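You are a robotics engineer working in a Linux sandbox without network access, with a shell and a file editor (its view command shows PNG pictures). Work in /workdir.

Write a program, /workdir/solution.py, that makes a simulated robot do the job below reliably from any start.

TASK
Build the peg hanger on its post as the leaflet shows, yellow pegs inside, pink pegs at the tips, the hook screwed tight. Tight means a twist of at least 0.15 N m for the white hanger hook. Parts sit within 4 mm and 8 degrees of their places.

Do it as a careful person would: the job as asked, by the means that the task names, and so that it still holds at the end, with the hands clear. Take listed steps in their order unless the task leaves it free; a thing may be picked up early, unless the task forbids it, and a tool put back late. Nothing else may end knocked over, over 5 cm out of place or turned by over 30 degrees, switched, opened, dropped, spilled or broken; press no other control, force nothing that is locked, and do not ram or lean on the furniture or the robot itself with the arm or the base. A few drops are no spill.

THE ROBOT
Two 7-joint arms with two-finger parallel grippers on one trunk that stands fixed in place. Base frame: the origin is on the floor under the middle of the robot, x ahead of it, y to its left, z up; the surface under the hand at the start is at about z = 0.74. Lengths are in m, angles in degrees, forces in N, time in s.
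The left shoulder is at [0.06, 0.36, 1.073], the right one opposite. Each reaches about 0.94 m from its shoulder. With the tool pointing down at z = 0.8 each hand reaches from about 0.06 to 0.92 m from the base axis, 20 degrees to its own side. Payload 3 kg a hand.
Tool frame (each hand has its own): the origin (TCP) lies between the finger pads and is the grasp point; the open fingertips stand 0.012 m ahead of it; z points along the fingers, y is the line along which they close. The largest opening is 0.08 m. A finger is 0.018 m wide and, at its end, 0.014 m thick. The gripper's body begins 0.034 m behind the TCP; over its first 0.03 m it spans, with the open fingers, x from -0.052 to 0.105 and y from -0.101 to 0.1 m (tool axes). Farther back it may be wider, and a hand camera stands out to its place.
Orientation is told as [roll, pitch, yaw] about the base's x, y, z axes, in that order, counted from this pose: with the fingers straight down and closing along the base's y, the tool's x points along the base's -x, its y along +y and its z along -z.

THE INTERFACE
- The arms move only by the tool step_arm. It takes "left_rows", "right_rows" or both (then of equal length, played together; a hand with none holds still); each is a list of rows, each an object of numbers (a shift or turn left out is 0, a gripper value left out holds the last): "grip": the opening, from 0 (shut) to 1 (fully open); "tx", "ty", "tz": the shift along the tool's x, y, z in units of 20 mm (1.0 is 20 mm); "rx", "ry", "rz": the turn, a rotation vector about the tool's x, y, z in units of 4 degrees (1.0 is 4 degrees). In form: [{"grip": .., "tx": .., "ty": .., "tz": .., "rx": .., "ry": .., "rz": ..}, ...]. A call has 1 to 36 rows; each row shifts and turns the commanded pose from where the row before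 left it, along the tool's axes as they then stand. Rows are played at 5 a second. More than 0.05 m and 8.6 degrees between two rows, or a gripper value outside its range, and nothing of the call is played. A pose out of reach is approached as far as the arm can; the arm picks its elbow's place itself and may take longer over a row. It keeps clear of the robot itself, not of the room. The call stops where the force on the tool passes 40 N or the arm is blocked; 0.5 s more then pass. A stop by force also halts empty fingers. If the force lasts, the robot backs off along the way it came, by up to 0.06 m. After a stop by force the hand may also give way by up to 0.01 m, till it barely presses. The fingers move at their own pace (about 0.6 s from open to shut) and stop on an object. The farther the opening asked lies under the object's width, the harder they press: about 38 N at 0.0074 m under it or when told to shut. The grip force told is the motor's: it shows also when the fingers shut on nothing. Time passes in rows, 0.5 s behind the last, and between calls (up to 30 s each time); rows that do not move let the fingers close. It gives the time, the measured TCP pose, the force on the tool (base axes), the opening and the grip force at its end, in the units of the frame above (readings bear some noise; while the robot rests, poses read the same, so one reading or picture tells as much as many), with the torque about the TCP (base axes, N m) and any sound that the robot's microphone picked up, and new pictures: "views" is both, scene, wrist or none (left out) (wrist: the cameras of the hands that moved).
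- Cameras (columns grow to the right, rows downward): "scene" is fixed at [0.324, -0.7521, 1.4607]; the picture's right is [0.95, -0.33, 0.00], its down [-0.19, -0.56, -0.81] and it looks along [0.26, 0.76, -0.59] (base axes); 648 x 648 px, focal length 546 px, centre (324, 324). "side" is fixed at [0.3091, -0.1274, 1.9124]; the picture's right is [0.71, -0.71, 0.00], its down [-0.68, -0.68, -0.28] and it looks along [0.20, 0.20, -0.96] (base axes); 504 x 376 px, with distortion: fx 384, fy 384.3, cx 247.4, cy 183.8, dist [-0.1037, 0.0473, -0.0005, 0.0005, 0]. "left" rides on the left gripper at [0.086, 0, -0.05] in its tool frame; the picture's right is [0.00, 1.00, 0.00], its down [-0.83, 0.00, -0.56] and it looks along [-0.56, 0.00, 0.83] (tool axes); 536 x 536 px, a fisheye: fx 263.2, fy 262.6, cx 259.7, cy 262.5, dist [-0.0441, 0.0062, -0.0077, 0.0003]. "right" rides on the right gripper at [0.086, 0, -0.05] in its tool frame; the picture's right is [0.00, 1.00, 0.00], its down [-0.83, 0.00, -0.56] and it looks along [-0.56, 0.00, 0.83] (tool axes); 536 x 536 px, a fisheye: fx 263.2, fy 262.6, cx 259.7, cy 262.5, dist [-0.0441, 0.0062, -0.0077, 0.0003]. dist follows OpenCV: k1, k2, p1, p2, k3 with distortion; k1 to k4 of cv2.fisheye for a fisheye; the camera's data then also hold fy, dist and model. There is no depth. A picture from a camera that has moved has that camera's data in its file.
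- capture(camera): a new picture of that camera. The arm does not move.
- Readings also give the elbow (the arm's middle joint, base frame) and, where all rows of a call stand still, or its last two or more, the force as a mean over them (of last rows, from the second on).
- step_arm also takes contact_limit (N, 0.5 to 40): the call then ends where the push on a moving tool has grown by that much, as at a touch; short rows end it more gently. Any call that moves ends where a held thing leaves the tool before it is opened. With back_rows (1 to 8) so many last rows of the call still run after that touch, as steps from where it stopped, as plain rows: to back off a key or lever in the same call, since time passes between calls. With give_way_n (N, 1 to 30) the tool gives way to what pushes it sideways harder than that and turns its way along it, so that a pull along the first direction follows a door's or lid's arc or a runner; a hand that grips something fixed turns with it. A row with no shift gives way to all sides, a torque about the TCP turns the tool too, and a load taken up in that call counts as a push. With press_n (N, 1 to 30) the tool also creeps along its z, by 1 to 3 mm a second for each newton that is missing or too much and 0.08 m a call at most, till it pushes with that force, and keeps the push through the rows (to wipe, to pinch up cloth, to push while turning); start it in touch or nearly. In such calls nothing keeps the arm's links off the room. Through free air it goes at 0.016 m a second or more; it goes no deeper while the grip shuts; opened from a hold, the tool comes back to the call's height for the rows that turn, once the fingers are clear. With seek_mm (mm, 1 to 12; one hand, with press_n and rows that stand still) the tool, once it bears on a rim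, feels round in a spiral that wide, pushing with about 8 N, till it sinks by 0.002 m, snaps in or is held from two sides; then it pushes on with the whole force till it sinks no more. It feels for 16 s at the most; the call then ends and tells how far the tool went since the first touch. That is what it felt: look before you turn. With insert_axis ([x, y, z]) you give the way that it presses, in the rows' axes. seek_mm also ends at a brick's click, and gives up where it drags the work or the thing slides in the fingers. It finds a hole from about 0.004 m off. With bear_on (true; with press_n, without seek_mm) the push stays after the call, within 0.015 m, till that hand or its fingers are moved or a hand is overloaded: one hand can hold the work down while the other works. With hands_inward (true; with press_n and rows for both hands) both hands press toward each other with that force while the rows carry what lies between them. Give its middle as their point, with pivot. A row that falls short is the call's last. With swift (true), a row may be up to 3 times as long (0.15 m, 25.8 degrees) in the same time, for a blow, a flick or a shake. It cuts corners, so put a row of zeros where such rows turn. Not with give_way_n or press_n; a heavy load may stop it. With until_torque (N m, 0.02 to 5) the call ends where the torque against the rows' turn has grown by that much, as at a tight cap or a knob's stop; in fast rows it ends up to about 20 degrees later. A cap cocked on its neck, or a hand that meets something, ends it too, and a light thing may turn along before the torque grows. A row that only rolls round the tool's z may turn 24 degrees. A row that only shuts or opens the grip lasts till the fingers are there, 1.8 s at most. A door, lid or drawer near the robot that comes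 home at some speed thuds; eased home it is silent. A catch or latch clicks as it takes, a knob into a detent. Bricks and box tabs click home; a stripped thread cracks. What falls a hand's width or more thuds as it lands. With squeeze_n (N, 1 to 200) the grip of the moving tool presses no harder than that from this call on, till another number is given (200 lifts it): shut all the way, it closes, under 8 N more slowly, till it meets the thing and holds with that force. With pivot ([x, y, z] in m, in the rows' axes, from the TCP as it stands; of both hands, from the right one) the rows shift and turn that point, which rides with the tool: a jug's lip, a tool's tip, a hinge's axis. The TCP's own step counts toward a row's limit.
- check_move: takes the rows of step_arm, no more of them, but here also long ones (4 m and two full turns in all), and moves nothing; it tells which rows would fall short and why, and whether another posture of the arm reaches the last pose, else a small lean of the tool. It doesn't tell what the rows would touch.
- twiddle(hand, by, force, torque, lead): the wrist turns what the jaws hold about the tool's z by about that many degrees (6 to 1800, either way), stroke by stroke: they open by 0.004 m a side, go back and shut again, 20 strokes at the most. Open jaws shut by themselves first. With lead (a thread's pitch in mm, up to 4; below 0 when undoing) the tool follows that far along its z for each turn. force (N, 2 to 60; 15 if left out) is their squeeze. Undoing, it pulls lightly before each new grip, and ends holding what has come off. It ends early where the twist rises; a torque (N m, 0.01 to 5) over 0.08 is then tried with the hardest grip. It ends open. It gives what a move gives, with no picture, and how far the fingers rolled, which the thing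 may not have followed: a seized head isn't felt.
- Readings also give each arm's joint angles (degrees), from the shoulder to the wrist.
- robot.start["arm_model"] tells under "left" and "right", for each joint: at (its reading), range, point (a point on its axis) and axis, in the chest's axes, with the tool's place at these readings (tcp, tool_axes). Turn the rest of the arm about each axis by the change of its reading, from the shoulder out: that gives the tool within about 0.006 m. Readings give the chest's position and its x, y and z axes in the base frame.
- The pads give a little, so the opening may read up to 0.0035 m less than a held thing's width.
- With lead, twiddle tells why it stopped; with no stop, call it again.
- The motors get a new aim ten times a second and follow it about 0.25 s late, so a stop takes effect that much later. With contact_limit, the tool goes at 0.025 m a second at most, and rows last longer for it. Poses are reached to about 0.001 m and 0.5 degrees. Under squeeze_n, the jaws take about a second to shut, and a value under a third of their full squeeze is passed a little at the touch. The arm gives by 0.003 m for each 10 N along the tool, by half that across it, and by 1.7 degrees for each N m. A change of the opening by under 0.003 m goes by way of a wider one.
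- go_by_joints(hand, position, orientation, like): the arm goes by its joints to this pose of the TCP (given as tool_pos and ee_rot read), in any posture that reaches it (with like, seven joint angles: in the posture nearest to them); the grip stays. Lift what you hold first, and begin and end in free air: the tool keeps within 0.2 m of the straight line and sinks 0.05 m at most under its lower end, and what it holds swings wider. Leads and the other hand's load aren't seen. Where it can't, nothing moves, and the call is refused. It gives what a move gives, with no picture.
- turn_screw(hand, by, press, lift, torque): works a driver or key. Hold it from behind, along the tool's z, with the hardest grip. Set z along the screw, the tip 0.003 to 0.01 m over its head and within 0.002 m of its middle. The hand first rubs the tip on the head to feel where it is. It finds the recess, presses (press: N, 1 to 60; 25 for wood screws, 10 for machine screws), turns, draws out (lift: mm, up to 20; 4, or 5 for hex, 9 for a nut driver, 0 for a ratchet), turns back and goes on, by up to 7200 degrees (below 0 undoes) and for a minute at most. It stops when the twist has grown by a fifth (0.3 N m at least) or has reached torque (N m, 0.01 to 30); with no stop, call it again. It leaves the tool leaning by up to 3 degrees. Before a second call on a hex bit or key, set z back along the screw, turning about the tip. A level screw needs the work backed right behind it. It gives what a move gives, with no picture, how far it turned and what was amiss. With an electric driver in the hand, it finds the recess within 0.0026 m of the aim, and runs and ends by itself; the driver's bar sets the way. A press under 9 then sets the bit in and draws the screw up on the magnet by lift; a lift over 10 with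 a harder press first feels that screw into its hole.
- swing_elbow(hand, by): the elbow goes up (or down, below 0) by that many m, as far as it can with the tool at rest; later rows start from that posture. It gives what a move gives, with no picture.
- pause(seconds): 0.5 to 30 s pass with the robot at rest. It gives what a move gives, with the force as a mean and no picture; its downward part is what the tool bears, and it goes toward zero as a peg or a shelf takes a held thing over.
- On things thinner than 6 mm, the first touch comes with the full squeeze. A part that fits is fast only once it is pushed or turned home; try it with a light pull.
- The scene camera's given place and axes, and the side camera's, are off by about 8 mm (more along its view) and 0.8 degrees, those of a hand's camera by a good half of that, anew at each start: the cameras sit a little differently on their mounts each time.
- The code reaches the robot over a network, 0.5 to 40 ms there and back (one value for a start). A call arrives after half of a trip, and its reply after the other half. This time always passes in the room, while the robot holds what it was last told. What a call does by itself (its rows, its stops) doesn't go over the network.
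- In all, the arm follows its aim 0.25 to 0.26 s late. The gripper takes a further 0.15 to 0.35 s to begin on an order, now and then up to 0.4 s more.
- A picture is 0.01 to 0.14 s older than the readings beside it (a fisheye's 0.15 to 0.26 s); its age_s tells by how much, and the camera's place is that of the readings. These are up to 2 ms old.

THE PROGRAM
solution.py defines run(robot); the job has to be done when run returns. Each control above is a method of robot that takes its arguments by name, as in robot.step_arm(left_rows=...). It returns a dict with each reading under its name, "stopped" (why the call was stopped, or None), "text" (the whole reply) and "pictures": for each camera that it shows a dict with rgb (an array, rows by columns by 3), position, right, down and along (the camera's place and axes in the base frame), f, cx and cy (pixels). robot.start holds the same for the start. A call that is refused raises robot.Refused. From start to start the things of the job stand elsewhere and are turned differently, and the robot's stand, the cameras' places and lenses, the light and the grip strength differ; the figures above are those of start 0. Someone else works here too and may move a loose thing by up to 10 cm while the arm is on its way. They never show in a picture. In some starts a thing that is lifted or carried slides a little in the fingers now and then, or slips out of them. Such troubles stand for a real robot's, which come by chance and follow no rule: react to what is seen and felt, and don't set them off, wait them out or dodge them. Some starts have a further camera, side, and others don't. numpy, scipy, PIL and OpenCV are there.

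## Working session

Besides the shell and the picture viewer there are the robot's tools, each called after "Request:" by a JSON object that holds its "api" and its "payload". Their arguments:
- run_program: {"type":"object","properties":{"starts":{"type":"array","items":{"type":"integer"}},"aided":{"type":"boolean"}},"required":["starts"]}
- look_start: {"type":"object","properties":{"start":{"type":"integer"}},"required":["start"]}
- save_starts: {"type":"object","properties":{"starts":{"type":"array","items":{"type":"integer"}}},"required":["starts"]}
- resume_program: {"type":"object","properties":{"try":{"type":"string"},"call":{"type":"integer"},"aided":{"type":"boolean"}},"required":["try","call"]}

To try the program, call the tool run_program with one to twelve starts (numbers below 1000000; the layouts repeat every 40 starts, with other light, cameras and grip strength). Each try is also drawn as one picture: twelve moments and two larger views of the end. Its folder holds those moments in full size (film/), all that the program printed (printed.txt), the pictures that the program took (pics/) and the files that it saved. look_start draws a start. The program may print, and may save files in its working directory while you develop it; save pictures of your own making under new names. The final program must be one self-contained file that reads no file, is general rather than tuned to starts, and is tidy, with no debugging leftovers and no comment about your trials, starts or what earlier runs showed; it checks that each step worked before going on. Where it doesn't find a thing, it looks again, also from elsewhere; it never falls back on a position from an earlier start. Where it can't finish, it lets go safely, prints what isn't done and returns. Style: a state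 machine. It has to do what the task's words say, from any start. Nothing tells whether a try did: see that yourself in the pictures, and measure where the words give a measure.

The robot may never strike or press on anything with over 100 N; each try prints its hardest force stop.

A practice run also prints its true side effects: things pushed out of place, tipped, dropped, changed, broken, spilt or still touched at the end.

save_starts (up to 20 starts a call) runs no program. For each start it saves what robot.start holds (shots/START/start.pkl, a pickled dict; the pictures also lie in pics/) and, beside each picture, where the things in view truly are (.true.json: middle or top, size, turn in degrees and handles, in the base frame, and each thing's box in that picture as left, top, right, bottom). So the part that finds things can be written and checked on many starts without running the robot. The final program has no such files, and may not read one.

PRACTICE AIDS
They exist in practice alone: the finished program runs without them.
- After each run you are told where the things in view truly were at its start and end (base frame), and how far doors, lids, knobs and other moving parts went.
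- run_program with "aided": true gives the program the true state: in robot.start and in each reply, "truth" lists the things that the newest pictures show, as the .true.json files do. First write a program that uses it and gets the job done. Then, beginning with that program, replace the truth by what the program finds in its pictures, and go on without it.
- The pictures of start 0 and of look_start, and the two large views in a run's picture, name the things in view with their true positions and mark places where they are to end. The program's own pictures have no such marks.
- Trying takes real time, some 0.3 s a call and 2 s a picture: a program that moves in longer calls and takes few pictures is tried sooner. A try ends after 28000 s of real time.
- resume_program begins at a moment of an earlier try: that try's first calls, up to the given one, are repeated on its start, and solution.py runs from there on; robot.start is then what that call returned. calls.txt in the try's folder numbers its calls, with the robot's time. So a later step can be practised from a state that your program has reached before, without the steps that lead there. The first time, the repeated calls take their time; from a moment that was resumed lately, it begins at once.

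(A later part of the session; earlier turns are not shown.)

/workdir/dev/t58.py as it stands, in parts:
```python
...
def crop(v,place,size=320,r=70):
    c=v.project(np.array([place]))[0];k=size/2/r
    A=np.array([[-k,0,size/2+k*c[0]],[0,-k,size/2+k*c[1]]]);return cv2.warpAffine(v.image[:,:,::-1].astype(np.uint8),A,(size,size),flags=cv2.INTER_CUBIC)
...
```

Request:
{"api": "run_program", "payload": {"starts": [140,147,71,72,73,74,75,76]}}

```text
start 140: the program ran to its end; ended at 1025 s after 723 calls; force stops 0; side effects: none; picture: runs/044_start140/film.png
truly, at the start (base frame, m): white hanger hub middle [0.738, -0.071, 0.765], turned 5.0 degrees; blue hanger arm middle [0.451, 0.388, 0.75], turned 4.0 degrees; yellow hanger peg middle [0.448, -0.07, 0.778], turned -111.0 degrees; pink hanger peg middle [0.431, -0.117, 0.778], turned -111.0 degrees; blue hanger arm middle [0.563, 0.117, 0.75], turned -86.0 degrees; yellow hanger peg middle [0.456, -0.18, 0.778], turned -111.0 degrees; pink hanger peg middle [0.491, -0.086, 0.778], turned -111.0 degrees; blue hanger arm middle [0.649, 0.423, 0.75], turned 139.0 degrees; yellow hanger peg middle [0.413, -0.164, 0.778], turned -111.0 degrees; pink hanger peg middle [0.474, -0.133, 0.778], turned -111.0 degrees; blue hanger arm middle [0.624, 0.28, 0.75], turned -16.0 degrees; yellow hanger peg middle [0.517, -0.149, 0.778], turned -111.0 degrees; pink hanger peg middle [0.534, -0.102, 0.778], turned -111.0 degrees; blue hanger arm middle [0.706, 0.164, 0.75], turned 151.0 degrees; yellow hanger peg middle [0.499, -0.196, 0.778], turned -111.0 degrees; pink hanger peg middle [0.542, -0.212, 0.778], turned -111.0 degrees
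truly, at the end (base frame, m): white hanger hub middle [0.66, 0.05, 0.843], turned 30.0 degrees; blue hanger arm middle [0.74, 0.005, 0.846], turned -29.0 degrees; yellow hanger peg middle [0.658, -0.046, 0.822], turned -91.0 degrees; pink hanger peg middle [0.657, -0.094, 0.822], turned -91.0 degrees; blue hanger arm middle [0.581, 0.003, 0.846], turned -149.0 degrees; yellow hanger peg middle [0.576, 0.097, 0.822], turned -30.0 degrees; pink hanger peg middle [0.784, 0.123, 0.822], turned -149.0 degrees; blue hanger arm middle [0.659, 0.141, 0.846], turned 91.0 degrees; yellow hanger peg middle [0.659, 0.146, 0.822], turned -89.0 degrees; pink hanger peg middle [0.535, 0.121, 0.822], turned -30.0 degrees; blue hanger arm middle [0.739, 0.096, 0.846], turned 31.0 degrees; yellow hanger peg middle [0.742, 0.098, 0.822], turned -149.0 degrees; pink hanger peg middle [0.786, -0.02, 0.822], turned -29.0 degrees; blue hanger arm middle [0.58, 0.095, 0.846], turned 150.0 degrees; yellow hanger peg middle [0.577, 0.001, 0.822], turned 31.0 degrees; pink hanger peg middle [0.658, 0.194, 0.822], turned -89.0 degrees
Setback: the hub is not where it was.
The hanger is built.

start 147: the program ran to its end; ended at 1054 s after 728 calls; force stops 0; side effects: none; picture: runs/044_start147/film.png
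truly, at the start (base frame, m): white hanger hub middle [0.847, -0.085, 0.765], turned -79.0 degrees; blue hanger arm middle [0.475, 0.511, 0.75], turned -165.0 degrees; yellow hanger peg middle [0.475, -0.158, 0.778], turned -58.0 degrees; pink hanger peg middle [0.502, -0.2, 0.778], turned -58.0 degrees; blue hanger arm middle [0.507, 0.051, 0.75], turned 123.0 degrees; yellow hanger peg middle [0.567, -0.219, 0.778], turned -58.0 degrees; pink hanger peg middle [0.515, -0.134, 0.778], turned -58.0 degrees; blue hanger arm middle [0.673, 0.324, 0.75], turned 100.0 degrees; yellow hanger peg middle [0.528, -0.243, 0.778], turned -58.0 degrees; pink hanger peg middle [0.541, -0.176, 0.778], turned -58.0 degrees; blue hanger arm middle [0.389, 0.172, 0.75], turned -76.0 degrees; yellow hanger peg middle [0.58, -0.152, 0.778], turned -58.0 degrees; pink hanger peg middle [0.554, -0.109, 0.778], turned -58.0 degrees; blue hanger arm middle [0.63, 0.49, 0.75], turned -80.0 degrees; yellow hanger peg middle [0.606, -0.195, 0.778], turned -58.0 degrees; pink hanger peg middle [0.645, -0.171, 0.778], turned -58.0 degrees
truly, at the end (base frame, m): white hanger hub middle [0.66, 0.15, 0.843], turned -90.0 degrees; blue hanger arm middle [0.739, 0.104, 0.846], turned -30.0 degrees; yellow hanger peg middle [0.742, 0.198, 0.822], turned -149.0 degrees; pink hanger peg middle [0.659, 0.006, 0.822], turned -90.0 degrees; blue hanger arm middle [0.58, 0.104, 0.846], turned -151.0 degrees; yellow hanger peg middle [0.576, 0.102, 0.822], turned 29.0 degrees; pink hanger peg middle [0.784, 0.223, 0.822], turned -150.0 degrees; blue hanger arm middle [0.739, 0.196, 0.846], turned 30.0 degrees; yellow hanger peg middle [0.658, 0.246, 0.822], turned -90.0 degrees; pink hanger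 peg middle [0.657, 0.294, 0.822], turned -89.0 degrees; blue hanger arm middle [0.66, 0.058, 0.846], turned -90.0 degrees; yellow hanger peg middle [0.743, 0.102, 0.822], turned 150.0 degrees; pink hanger peg middle [0.785, 0.078, 0.822], turned -30.0 degrees; blue hanger arm middle [0.58, 0.196, 0.846], turned 150.0 degrees; yellow hanger peg middle [0.66, 0.054, 0.822], turned -90.0 degrees; pink hanger peg middle [0.535, 0.222, 0.822], turned -30.0 degrees
Setback: the arm slipped out.
The hanger is built.

start 71: the program ran to its end; ended at 1172 s after 783 calls; force stops 0; side effects: none; picture: runs/044_start71/film.png
truly, at the start (base frame, m): white hanger hub middle [0.789, -0.161, 0.765], turned -89.0 degrees; blue hanger arm middle [0.47, 0.311, 0.75], turned 61.0 degrees; yellow hanger peg middle [0.505, -0.143, 0.778], turned -91.0 degrees; pink hanger peg middle [0.504, -0.193, 0.778], turned -91.0 degrees; blue hanger arm middle [0.71, 0.236, 0.75], turned 145.0 degrees; yellow hanger peg middle [0.549, -0.243, 0.778], turned -91.0 degrees; pink hanger peg middle [0.551, -0.143, 0.778], turned -91.0 degrees; blue hanger arm middle [0.506, 0.086, 0.75], turned -48.0 degrees; yellow hanger peg middle [0.503, -0.242, 0.778], turned -91.0 degrees; pink hanger peg middle [0.55, -0.193, 0.778], turned -91.0 degrees; blue hanger arm middle [0.713, -0.066, 0.75], turned -168.0 degrees; yellow hanger peg middle [0.596, -0.194, 0.778], turned -91.0 degrees; pink hanger peg middle [0.597, -0.144, 0.778], turned -91.0 degrees; blue hanger arm middle [0.635, 0.371, 0.75], turned 170.0 degrees; yellow hanger peg middle [0.595, -0.244, 0.778], turned -91.0 degrees; pink hanger peg middle [0.641, -0.245, 0.778], turned -91.0 degrees
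truly, at the end (base frame, m): white hanger hub middle [0.66, 0.05, 0.843], turned -90.0 degrees; blue hanger arm middle [0.581, 0.096, 0.846], turned 150.0 degrees; yellow hanger peg middle [0.743, 0.001, 0.822], turned 149.0 degrees; pink hanger peg middle [0.536, 0.123, 0.822], turned -30.0 degrees; blue hanger arm middle [0.739, 0.095, 0.846], turned 30.0 degrees; yellow hanger peg middle [0.577, 0.003, 0.822], turned -150.0 degrees; pink hanger peg middle [0.661, -0.095, 0.822], turned -90.0 degrees; blue hanger arm middle [0.66, -0.042, 0.846], turned -90.0 degrees; yellow hanger peg middle [0.743, 0.097, 0.822], turned -150.0 degrees; pink hanger peg middle [0.658, 0.194, 0.822], turned -90.0 degrees; blue hanger arm middle [0.659, 0.141, 0.846], turned 91.0 degrees; yellow hanger peg middle [0.659, 0.145, 0.822], turned -89.0 degrees; pink hanger peg middle [0.784, 0.121, 0.822], turned 31.0 degrees; blue hanger arm middle [0.58, 0.005, 0.846], turned -151.0 degrees; yellow hanger peg middle [0.578, 0.098, 0.822], turned 150.0 degrees; pink hanger peg middle [0.535, -0.021, 0.822], turned 30.0 degrees
The hanger is built.

start 72: the program ran to its end; ended at 1109 s after 785 calls; force stops 0; side effects: none; picture: runs/044_start72/film.png
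truly, at the start (base frame, m): white hanger hub middle [0.765, -0.026, 0.765], turned -66.0 degrees; blue hanger arm middle [0.542, 0.398, 0.75], turned 146.0 degrees; yellow hanger peg middle [0.454, -0.007, 0.778], turned -87.0 degrees; pink hanger peg middle [0.456, -0.057, 0.778], turned -87.0 degrees; blue hanger arm middle [0.444, 0.184, 0.75], turned -63.0 degrees; yellow hanger peg middle [0.505, -0.105, 0.778], turned -87.0 degrees; pink hanger peg middle [0.499, -0.005, 0.778], turned -87.0 degrees; blue hanger arm middle [0.641, 0.504, 0.75], turned -18.0 degrees; yellow hanger peg middle [0.459, -0.107, 0.778], turned -87.0 degrees; pink hanger peg middle [0.502, -0.055, 0.778], turned -87.0 degrees; blue hanger arm middle [0.427, 0.302, 0.75], turned -154.0 degrees; yellow hanger peg middle [0.548, -0.052, 0.778], turned -87.0 degrees; pink hanger peg middle [0.545, -0.002, 0.778], turned -87.0 degrees; blue hanger arm middle [0.561, 0.25, 0.75], turned 42.0 degrees; yellow hanger peg middle [0.551, -0.102, 0.778], turned -87.0 degrees; pink hanger peg middle [0.597, -0.1, 0.778], turned -87.0 degrees
truly, at the end (base frame, m): white hanger hub middle [0.66, 0.15, 0.843], turned -30.0 degrees; blue hanger arm middle [0.659, 0.242, 0.846], turned 91.0 degrees; yellow hanger peg middle [0.66, 0.054, 0.822], turned -90.0 degrees; pink hanger peg middle [0.534, 0.22, 0.822], turned -28.0 degrees; blue hanger arm middle [0.579, 0.105, 0.846], turned -151.0 degrees; yellow hanger peg middle [0.575, 0.103, 0.822], turned 31.0 degrees; pink hanger peg middle [0.66, 0.007, 0.822], turned -90.0 degrees; blue hanger arm middle [0.739, 0.104, 0.846], turned -30.0 degrees; yellow hanger peg middle [0.659, 0.246, 0.822], turned -89.0 degrees; pink hanger peg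 middle [0.658, 0.294, 0.822], turned -89.0 degrees; blue hanger arm middle [0.58, 0.195, 0.846], turned 152.0 degrees; yellow hanger peg middle [0.743, 0.102, 0.822], turned 150.0 degrees; pink hanger peg middle [0.784, 0.078, 0.822], turned 150.0 degrees; blue hanger arm middle [0.66, 0.059, 0.846], turned -90.0 degrees; yellow hanger peg middle [0.743, 0.198, 0.822], turned -149.0 degrees; pink hanger peg middle [0.533, 0.08, 0.822], turned 29.0 degrees
Setback: the arm is not where it was.
Setback: the arm slipped out.
The hanger is built.

start 73: the program ran to its end; ended at 1041 s after 743 calls; force stops 0; side effects: none; picture: runs/044_start73/film.png
truly, at the start (base frame, m): white hanger hub middle [0.823, -0.118, 0.765], turned -74.0 degrees; blue hanger arm middle [0.582, 0.386, 0.75], turned -52.0 degrees; yellow hanger peg middle [0.537, -0.109, 0.778], turned -104.0 degrees; pink hanger peg middle [0.525, -0.158, 0.778], turned -104.0 degrees; blue hanger arm middle [0.45, 0.068, 0.75], turned -154.0 degrees; yellow hanger peg middle [0.557, -0.217, 0.778], turned -104.0 degrees; pink hanger peg middle [0.581, -0.12, 0.778], turned -104.0 degrees; blue hanger arm middle [0.572, 0.087, 0.75], turned -91.0 degrees; yellow hanger peg middle [0.513, -0.206, 0.778], turned -104.0 degrees; pink hanger peg middle [0.569, -0.169, 0.778], turned -104.0 degrees; blue hanger arm middle [0.716, 0.416, 0.75], turned 18.0 degrees; yellow hanger peg middle [0.614, -0.18, 0.778], turned -104.0 degrees; pink hanger peg middle [0.626, -0.131, 0.778], turned -104.0 degrees; blue hanger arm middle [0.504, 0.21, 0.75], turned 167.0 degrees; yellow hanger peg middle [0.602, -0.228, 0.778], turned -104.0 degrees; pink hanger peg middle [0.647,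 -0.239, 0.778], turned -104.0 degrees
truly, at the end (base frame, m): white hanger hub middle [0.71, 0.1, 0.843], turned -30.0 degrees; blue hanger arm middle [0.71, 0.009, 0.846], turned -89.0 degrees; yellow hanger peg middle [0.793, 0.053, 0.822], turned 151.0 degrees; pink hanger peg middle [0.835, 0.17, 0.822], turned -151.0 degrees; blue hanger arm middle [0.63, 0.146, 0.846], turned 150.0 degrees; yellow hanger peg middle [0.709, 0.196, 0.822], turned -90.0 degrees; pink hanger peg middle [0.834, 0.029, 0.822], turned 151.0 degrees; blue hanger arm middle [0.631, 0.054, 0.846], turned -149.0 degrees; yellow hanger peg middle [0.793, 0.147, 0.822], turned -151.0 degrees; pink hanger peg middle [0.587, 0.027, 0.822], turned 31.0 degrees; blue hanger arm middle [0.79, 0.145, 0.846], turned 29.0 degrees; yellow hanger peg middle [0.627, 0.149, 0.822], turned 151.0 degrees; pink hanger peg middle [0.711, -0.043, 0.822], turned -89.0 degrees; blue hanger arm middle [0.709, 0.192, 0.846], turned 91.0 degrees; yellow hanger peg middle [0.627, 0.051, 0.822], turned -149.0 degrees; pink hanger peg middle [0.585, 0.172, 0.822], turned 151.0 degrees
The hanger is built.

start 74: the program ran to its end; ended at 1135 s after 760 calls; force stops 0; side effects: none; picture: runs/044_start74/film.png
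truly, at the start (base frame, m): white hanger hub middle [0.684, -0.098, 0.765], turned -95.0 degrees; blue hanger arm middle [0.489, -0.002, 0.75], turned -128.0 degrees; yellow hanger peg middle [0.48, -0.218, 0.778], turned -83.0 degrees; pink hanger peg middle [0.486, -0.268, 0.778], turned -83.0 degrees; blue hanger arm middle [0.76, 0.108, 0.75], turned 108.0 degrees; yellow hanger peg middle [0.538, -0.312, 0.778], turned -83.0 degrees; pink hanger peg middle [0.525, -0.212, 0.778], turned -83.0 degrees; blue hanger arm middle [0.677, 0.217, 0.75], turned -2.0 degrees; yellow hanger peg middle [0.492, -0.317, 0.778], turned -83.0 degrees; pink hanger peg middle [0.532, -0.262, 0.778], turned -83.0 degrees; blue hanger arm middle [0.488, 0.153, 0.75], turned 55.0 degrees; yellow hanger peg middle [0.577, -0.256, 0.778], turned -83.0 degrees; pink hanger peg middle [0.571, -0.207, 0.778], turned -83.0 degrees; blue hanger arm middle [0.651, 0.385, 0.75], turned 51.0 degrees; yellow hanger peg middle [0.584, -0.306, 0.778], turned -83.0 degrees; pink hanger peg middle [0.629, -0.3, 0.778], turned -83.0 degrees
truly, at the end (base frame, m): white hanger hub middle [0.66, 0.05, 0.843], turned -90.0 degrees; blue hanger arm middle [0.66, 0.142, 0.846], turned 91.0 degrees; yellow hanger peg middle [0.743, 0.002, 0.822], turned 149.0 degrees; pink hanger peg middle [0.66, -0.093, 0.822], turned -90.0 degrees; blue hanger arm middle [0.581, 0.005, 0.846], turned -150.0 degrees; yellow hanger peg middle [0.577, 0.098, 0.822], turned 150.0 degrees; pink hanger peg middle [0.784, 0.122, 0.822], turned -150.0 degrees; blue hanger arm middle [0.739, 0.096, 0.846], turned 30.0 degrees; yellow hanger peg middle [0.66, 0.146, 0.822], turned -91.0 degrees; pink hanger peg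 middle [0.659, 0.194, 0.822], turned -89.0 degrees; blue hanger arm middle [0.581, 0.096, 0.846], turned 150.0 degrees; yellow hanger peg middle [0.66, -0.045, 0.822], turned -90.0 degrees; pink hanger peg middle [0.785, -0.022, 0.822], turned -28.0 degrees; blue hanger arm middle [0.739, 0.004, 0.846], turned -30.0 degrees; yellow hanger peg middle [0.577, 0.003, 0.822], turned -149.0 degrees; pink hanger peg middle [0.535, 0.122, 0.822], turned -29.0 degrees
Setback: the arm is not where it was.
Setback: the arm is not in its seat.
The hanger is built.

start 75: the program ran to its end; ended at 1011 s after 740 calls; force stops 0; side effects: none; picture: runs/044_start75/film.png
truly, at the start (base frame, m): white hanger hub middle [0.783, 0.011, 0.765], turned -142.0 degrees; blue hanger arm middle [0.519, 0.228, 0.75], turned 160.0 degrees; yellow hanger peg middle [0.469, -0.051, 0.778], turned -71.0 degrees; pink hanger peg middle [0.485, -0.098, 0.778], turned -71.0 degrees; blue hanger arm middle [0.579, 0.421, 0.75], turned -96.0 degrees; yellow hanger peg middle [0.544, -0.131, 0.778], turned -71.0 degrees; pink hanger peg middle [0.512, -0.036, 0.778], turned -71.0 degrees; blue hanger arm middle [0.518, 0.108, 0.75], turned -91.0 degrees; yellow hanger peg middle [0.501, -0.146, 0.778], turned -71.0 degrees; pink hanger peg middle [0.528, -0.083, 0.778], turned -71.0 degrees; blue hanger arm middle [0.708, 0.248, 0.75], turned 142.0 degrees; yellow hanger peg middle [0.572, -0.069, 0.778], turned -71.0 degrees; pink hanger peg middle [0.556, -0.021, 0.778], turned -71.0 degrees; blue hanger arm middle [0.68, 0.547, 0.75], turned -140.0 degrees; yellow hanger peg middle [0.588, -0.116, 0.778], turned -71.0 degrees; pink hanger peg middle [0.631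, -0.101, 0.778], turned -71.0 degrees
truly, at the end (base frame, m): white hanger hub middle [0.71, 0.15, 0.843], turned -90.0 degrees; blue hanger arm middle [0.631, 0.196, 0.846], turned 150.0 degrees; yellow hanger peg middle [0.627, 0.198, 0.822], turned -30.0 degrees; pink hanger peg middle [0.586, 0.078, 0.822], turned 32.0 degrees; blue hanger arm middle [0.79, 0.196, 0.846], turned 30.0 degrees; yellow hanger peg middle [0.627, 0.102, 0.822], turned 30.0 degrees; pink hanger peg middle [0.711, 0.007, 0.822], turned -90.0 degrees; blue hanger arm middle [0.71, 0.059, 0.846], turned -90.0 degrees; yellow hanger peg middle [0.793, 0.198, 0.822], turned -150.0 degrees; pink hanger peg middle [0.585, 0.222, 0.822], turned -31.0 degrees; blue hanger arm middle [0.71, 0.242, 0.846], turned 90.0 degrees; yellow hanger peg middle [0.711, 0.054, 0.822], turned -90.0 degrees; pink hanger peg middle [0.835, 0.222, 0.822], turned -151.0 degrees; blue hanger arm middle [0.79, 0.104, 0.846], turned -30.0 degrees; yellow hanger peg middle [0.71, 0.246, 0.822], turned -90.0 degrees; pink hanger peg middle [0.71, 0.294, 0.822], turned -90.0 degrees
The hanger is built.

start 76: the program ran to its end; ended at 1062 s after 751 calls; force stops 0; side effects: none; picture: runs/044_start76/film.png
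truly, at the start (base frame, m): white hanger hub middle [0.773, -0.02, 0.765], turned 8.0 degrees; blue hanger arm middle [0.527, 0.429, 0.75], turned -94.0 degrees; yellow hanger peg middle [0.551, -0.13, 0.778], turned -108.0 degrees; pink hanger peg middle [0.535, -0.178, 0.778], turned -108.0 degrees; blue hanger arm middle [0.712, 0.221, 0.75], turned 149.0 degrees; yellow hanger peg middle [0.563, -0.24, 0.778], turned -108.0 degrees; pink hanger peg middle [0.594, -0.145, 0.778], turned -108.0 degrees; blue hanger arm middle [0.672, 0.371, 0.75], turned 19.0 degrees; yellow hanger peg middle [0.519, -0.226, 0.778], turned -108.0 degrees; pink hanger peg middle [0.579, -0.192, 0.778], turned -108.0 degrees; blue hanger arm middle [0.574, 0.264, 0.75], turned 140.0 degrees; yellow hanger peg middle [0.622, -0.207, 0.778], turned -108.0 degrees; pink hanger peg middle [0.638, -0.159, 0.778], turned -108.0 degrees; blue hanger arm middle [0.589, 0.105, 0.75], turned -122.0 degrees; yellow hanger peg middle [0.607, -0.254, 0.778], turned -108.0 degrees; pink hanger peg middle [0.651, -0.269, 0.778], turned -108.0 degrees
truly, at the end (base frame, m): white hanger hub middle [0.71, 0.1, 0.843], turned 30.0 degrees; blue hanger arm middle [0.71, 0.008, 0.846], turned -90.0 degrees; yellow hanger peg middle [0.793, 0.052, 0.822], turned 151.0 degrees; pink hanger peg middle [0.835, 0.029, 0.822], turned 151.0 degrees; blue hanger arm middle [0.632, 0.146, 0.846], turned 150.0 degrees; yellow hanger peg middle [0.712, 0.195, 0.822], turned -89.0 degrees; pink hanger peg middle [0.836, 0.171, 0.822], turned -151.0 degrees; blue hanger arm middle [0.711, 0.192, 0.846], turned 89.0 degrees; yellow hanger peg middle [0.794, 0.147, 0.822], turned -150.0 degrees; pink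 hanger peg middle [0.71, -0.044, 0.822], turned -90.0 degrees; blue hanger arm middle [0.79, 0.145, 0.846], turned 30.0 degrees; yellow hanger peg middle [0.628, 0.149, 0.822], turned 151.0 degrees; pink hanger peg middle [0.712, 0.244, 0.822], turned -91.0 degrees; blue hanger arm middle [0.631, 0.054, 0.846], turned -150.0 degrees; yellow hanger peg middle [0.627, 0.052, 0.822], turned -151.0 degrees; pink hanger peg middle [0.587, 0.173, 0.822], turned 150.0 degrees
Setback: the fingers touched something beside the arm.
Setback: the yellow peg slipped out.
The hanger is built.
```

Request:
{"api": "run_program", "payload": {"starts": [77,165,166,179]}}

```text
start 77: the program ran to its end; ended at 1017 s after 705 calls; force stops 0; side effects: none; picture: runs/045_start77/film.png
truly, at the start (base frame, m): white hanger hub middle [0.689, -0.132, 0.765], turned -43.0 degrees; blue hanger arm middle [0.56, 0.336, 0.75], turned 24.0 degrees; yellow hanger peg middle [0.434, -0.097, 0.778], turned -106.0 degrees; pink hanger peg middle [0.42, -0.145, 0.778], turned -106.0 degrees; blue hanger arm middle [0.719, 0.396, 0.75], turned 123.0 degrees; yellow hanger peg middle [0.45, -0.206, 0.778], turned -106.0 degrees; pink hanger peg middle [0.478, -0.11, 0.778], turned -106.0 degrees; blue hanger arm middle [0.382, 0.351, 0.75], turned -125.0 degrees; yellow hanger peg middle [0.406, -0.193, 0.778], turned -106.0 degrees; pink hanger peg middle [0.464, -0.158, 0.778], turned -106.0 degrees; blue hanger arm middle [0.784, 0.205, 0.75], turned -77.0 degrees; yellow hanger peg middle [0.508, -0.171, 0.778], turned -106.0 degrees; pink hanger peg middle [0.522, -0.123, 0.778], turned -106.0 degrees; blue hanger arm middle [0.502, 0.149, 0.75], turned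 -89.0 degrees; yellow hanger peg middle [0.494, -0.219, 0.778], turned -106.0 degrees; pink hanger peg middle [0.538, -0.232, 0.778], turned -106.0 degrees
truly, at the end (base frame, m): white hanger hub middle [0.66, 0.05, 0.843], turned -30.0 degrees; blue hanger arm middle [0.66, 0.142, 0.846], turned 90.0 degrees; yellow hanger peg middle [0.743, 0.098, 0.822], turned -150.0 degrees; pink hanger peg middle [0.661, 0.195, 0.822], turned -90.0 degrees; blue hanger arm middle [0.739, 0.004, 0.846], turned -30.0 degrees; yellow hanger peg middle [0.577, 0.099, 0.822], turned -29.0 degrees; pink hanger peg middle [0.784, 0.121, 0.822], turned -150.0 degrees; blue hanger arm middle [0.66, -0.041, 0.846], turned -90.0 degrees; yellow hanger peg middle [0.661, 0.147, 0.822], turned -91.0 degrees; pink hanger peg middle [0.535, 0.123, 0.822], turned -30.0 degrees; blue hanger arm middle [0.739, 0.096, 0.846], turned 30.0 degrees; yellow hanger peg middle [0.66, -0.046, 0.822], turned -89.0 degrees; pink hanger peg middle [0.784, -0.023, 0.822], turned -30.0 degrees; blue hanger arm middle [0.58, 0.005, 0.846], turned -150.0 degrees; yellow hanger peg middle [0.577, 0.003, 0.822], turned 31.0 degrees; pink hanger peg middle [0.66, -0.093, 0.822], turned -90.0 degrees
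Setback: the arm is not where it was.
The hanger is built.

start 165: the program ran to its end; ended at 1145 s after 815 calls; force stops 0; side effects: none; picture: runs/045_start165/film.png
truly, at the start (base frame, m): white hanger hub middle [0.943, -0.271, 0.765], turned 91.0 degrees; blue hanger arm middle [0.625, 0.216, 0.75], turned 85.0 degrees; yellow hanger peg middle [0.506, -0.1, 0.778], turned -89.0 degrees; pink hanger peg middle [0.507, -0.15, 0.778], turned -89.0 degrees; blue hanger arm middle [0.53, 0.375, 0.75], turned 75.0 degrees; yellow hanger peg middle [0.554, -0.199, 0.778], turned -89.0 degrees; pink hanger peg middle [0.552, -0.099, 0.778], turned -89.0 degrees; blue hanger arm middle [0.66, 0.408, 0.75], turned -107.0 degrees; yellow hanger peg middle [0.508, -0.2, 0.778], turned -89.0 degrees; pink hanger peg middle [0.553, -0.149, 0.778], turned -89.0 degrees; blue hanger arm middle [0.89, 0.368, 0.75], turned 67.0 degrees; yellow hanger peg middle [0.599, -0.149, 0.778], turned -89.0 degrees; pink hanger peg middle [0.598, -0.099, 0.778], turned -89.0 degrees; blue hanger arm middle [0.362, 0.153, 0.75], turned 105.0 degrees; yellow hanger peg middle [0.6, -0.199, 0.778], turned -89.0 degrees; pink hanger peg middle [0.646, -0.198, 0.778], turned -89.0 degrees
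truly, at the end (base frame, m): white hanger hub middle [0.66, 0.05, 0.843], turned 150.0 degrees; blue hanger arm middle [0.74, 0.095, 0.846], turned 30.0 degrees; yellow hanger peg middle [0.743, 0.002, 0.822], turned 151.0 degrees; pink hanger peg middle [0.785, 0.121, 0.822], turned -149.0 degrees; blue hanger arm middle [0.581, 0.004, 0.846], turned -150.0 degrees; yellow hanger peg middle [0.661, 0.146, 0.822], turned -90.0 degrees; pink hanger peg middle [0.66, 0.194, 0.822], turned -89.0 degrees; blue hanger arm middle [0.661, -0.042, 0.846], turned -89.0 degrees; yellow hanger peg middle [0.743, 0.098, 0.822], turned -150.0 degrees; pink hanger peg middle [0.662, -0.094, 0.823], turned -88.0 degrees; blue hanger arm middle [0.739, 0.004, 0.846], turned -30.0 degrees; yellow hanger peg middle [0.66, -0.046, 0.822], turned -89.0 degrees; pink hanger peg middle [0.536, -0.022, 0.822], turned -150.0 degrees; blue hanger arm middle [0.581, 0.096, 0.846], turned 150.0 degrees; yellow hanger peg middle [0.578, 0.098, 0.822], turned 151.0 degrees; pink hanger peg middle [0.536, 0.122, 0.822], turned -30.0 degrees
Setback: the pink peg is not where it was.
The hanger is built.

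start 166: the program ran to its end; ended at 998 s after 734 calls; force stops 0; side effects: none; picture: runs/045_start166/film.png
truly, at the start (base frame, m): white hanger hub middle [0.756, 0.066, 0.765], turned 112.0 degrees; blue hanger arm middle [0.564, 0.305, 0.75], turned -169.0 degrees; yellow hanger peg middle [0.412, -0.152, 0.778], turned -75.0 degrees; pink hanger peg middle [0.425, -0.201, 0.778], turned -75.0 degrees; blue hanger arm middle [0.726, 0.47, 0.75], turned 37.0 degrees; yellow hanger peg middle [0.482, -0.237, 0.778], turned -75.0 degrees; pink hanger peg middle [0.456, -0.141, 0.778], turned -75.0 degrees; blue hanger arm middle [0.442, 0.072, 0.75], turned -104.0 degrees; yellow hanger peg middle [0.437, -0.249, 0.778], turned -75.0 degrees; pink hanger peg middle [0.469, -0.189, 0.778], turned -75.0 degrees; blue hanger arm middle [0.633, -0.052, 0.75], turned 178.0 degrees; yellow hanger peg middle [0.514, -0.177, 0.778], turned -75.0 degrees; pink hanger peg middle [0.501, -0.129, 0.778], turned -75.0 degrees; blue hanger arm middle [0.49, 0.412, 0.75], turned 146.0 degrees; yellow hanger peg middle [0.526, -0.226, 0.778], turned -75.0 degrees; pink hanger peg middle [0.571, -0.214, 0.778], turned -75.0 degrees
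truly, at the end (base frame, m): white hanger hub middle [0.66, 0.05, 0.843], turned 150.0 degrees; blue hanger arm middle [0.66, 0.141, 0.846], turned 90.0 degrees; yellow hanger peg middle [0.743, 0.098, 0.822], turned -149.0 degrees; pink hanger peg middle [0.425, -0.2, 0.778], turned -75.0 degrees; blue hanger arm middle [0.66, -0.042, 0.846], turned -89.0 degrees; yellow hanger peg middle [0.577, 0.002, 0.822], turned 30.0 degrees; pink hanger peg middle [0.456, -0.14, 0.778], turned -75.0 degrees; blue hanger arm middle [0.581, 0.004, 0.846], turned -150.0 degrees; yellow hanger peg middle [0.659, 0.146, 0.822], turned -90.0 degrees; pink hanger peg middle [0.469, -0.188, 0.778], turned -75.0 degrees; blue hanger arm middle [0.58, 0.096, 0.846], turned 150.0 degrees; yellow hanger peg middle [0.743, 0.003, 0.822], turned 151.0 degrees; pink hanger peg middle [0.501, -0.128, 0.778], turned -75.0 degrees; blue hanger arm middle [0.739, 0.005, 0.846], turned -29.0 degrees; yellow hanger peg middle [0.66, -0.046, 0.822], turned -91.0 degrees; pink hanger peg middle [0.571, -0.213, 0.778], turned -75.0 degrees
Setback: the arm is not where it was.
Setback: the yellow peg does not go in.
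There is no way to bring the next yellow peg.
Not done: 1 x yellow peg not placed, 6 x pink peg not placed

start 179: the program ran to its end; ended at 1126 s after 782 calls; force stops 0; side effects: none; picture: runs/045_start179/film.png
truly, at the start (base frame, m): white hanger hub middle [0.605, -0.04, 0.765], turned 57.0 degrees; blue hanger arm middle [0.562, 0.201, 0.75], turned -12.0 degrees; yellow hanger peg middle [0.6, -0.181, 0.778], turned -81.0 degrees; pink hanger peg middle [0.608, -0.231, 0.778], turned -81.0 degrees; blue hanger arm middle [0.573, 0.402, 0.75], turned -83.0 degrees; yellow hanger peg middle [0.661, -0.273, 0.778], turned -81.0 degrees; pink hanger peg middle [0.646, -0.174, 0.778], turned -81.0 degrees; blue hanger arm middle [0.49, 0.322, 0.75], turned -83.0 degrees; yellow hanger peg middle [0.615, -0.28, 0.778], turned -81.0 degrees; pink hanger peg middle [0.653, -0.224, 0.778], turned -81.0 degrees; blue hanger arm middle [0.739, 0.461, 0.75], turned -24.0 degrees; yellow hanger peg middle [0.699, -0.217, 0.778], turned -81.0 degrees; pink hanger peg middle [0.691, -0.168, 0.778], turned -81.0 degrees; blue hanger arm middle [0.794, 0.014, 0.75], turned -99.0 degrees; yellow hanger peg middle [0.706, -0.266, 0.778], turned -81.0 degrees; pink hanger peg middle [0.752, -0.26, 0.778], turned -81.0 degrees
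truly, at the end (base frame, m): white hanger hub middle [0.71, 0.1, 0.843], turned -91.0 degrees; blue hanger arm middle [0.629, 0.055, 0.846], turned -150.0 degrees; yellow hanger peg middle [0.792, 0.051, 0.822], turned 149.0 degrees; pink hanger peg middle [0.834, 0.171, 0.822], turned -150.0 degrees; blue hanger arm middle [0.631, 0.147, 0.846], turned 149.0 degrees; yellow hanger peg middle [0.626, 0.053, 0.822], turned -150.0 degrees; pink hanger peg middle [0.833, 0.027, 0.822], turned -31.0 degrees; blue hanger arm middle [0.71, 0.192, 0.846], turned 91.0 degrees; yellow hanger peg middle [0.71, 0.196, 0.822], turned -90.0 degrees; pink hanger peg middle [0.709, 0.244, 0.822], turned -90.0 degrees; blue hanger arm middle [0.788, 0.053, 0.846], turned -31.0 degrees; yellow hanger peg middle [0.628, 0.149, 0.822], turned 149.0 degrees; pink hanger peg middle [0.708, -0.044, 0.822], turned -91.0 degrees; blue hanger arm middle [0.708, 0.008, 0.846], turned -91.0 degrees; yellow hanger peg middle [0.708, 0.004, 0.822], turned -90.0 degrees; pink hanger peg middle [0.586, 0.173, 0.822], turned -31.0 degrees
The hanger is built.
```

```bash
cd /workdir; cmp solution.py dev/final_d.py && echo same
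python - <<'E'
from PIL import Image,ImageDraw
import glob
R=sorted(glob.glob('/workdir/runs/04[45]_start*'))
W=Image.new('RGB',(4*380,3*380))
for i,r in enumerate(R[:12]):
    f=sorted(glob.glob(r+'/pics/*.png'),key=lambda f:int(f.split('/')[-1].split('_')[0]))[-1]
    im=Image.open(f).convert('RGB').crop((40,0,496,456)).resize((380,380));ImageDraw.Draw(im).text((5,5),r.split('start')[1],fill='yellow');W.paste(im,(i%4*380,i//4*380))
W.save('/workdir/pics/ends045.png')
E
```

```text
same
```

View /workdir/pics/ends045.png

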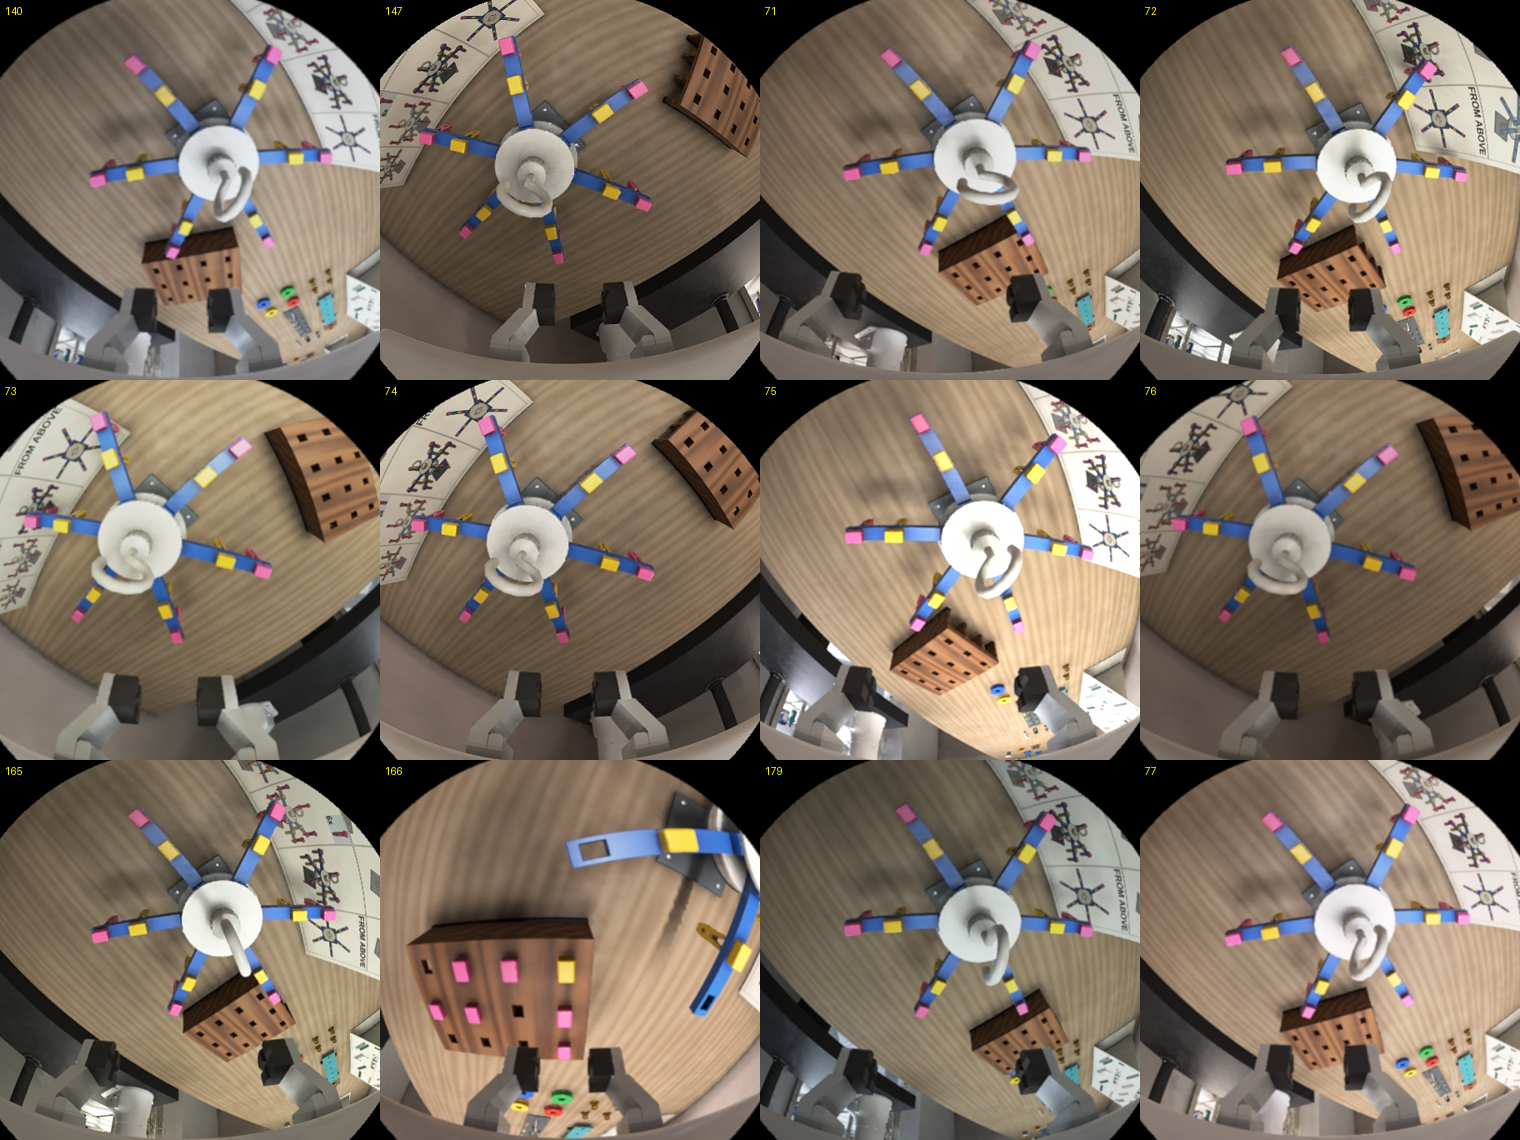

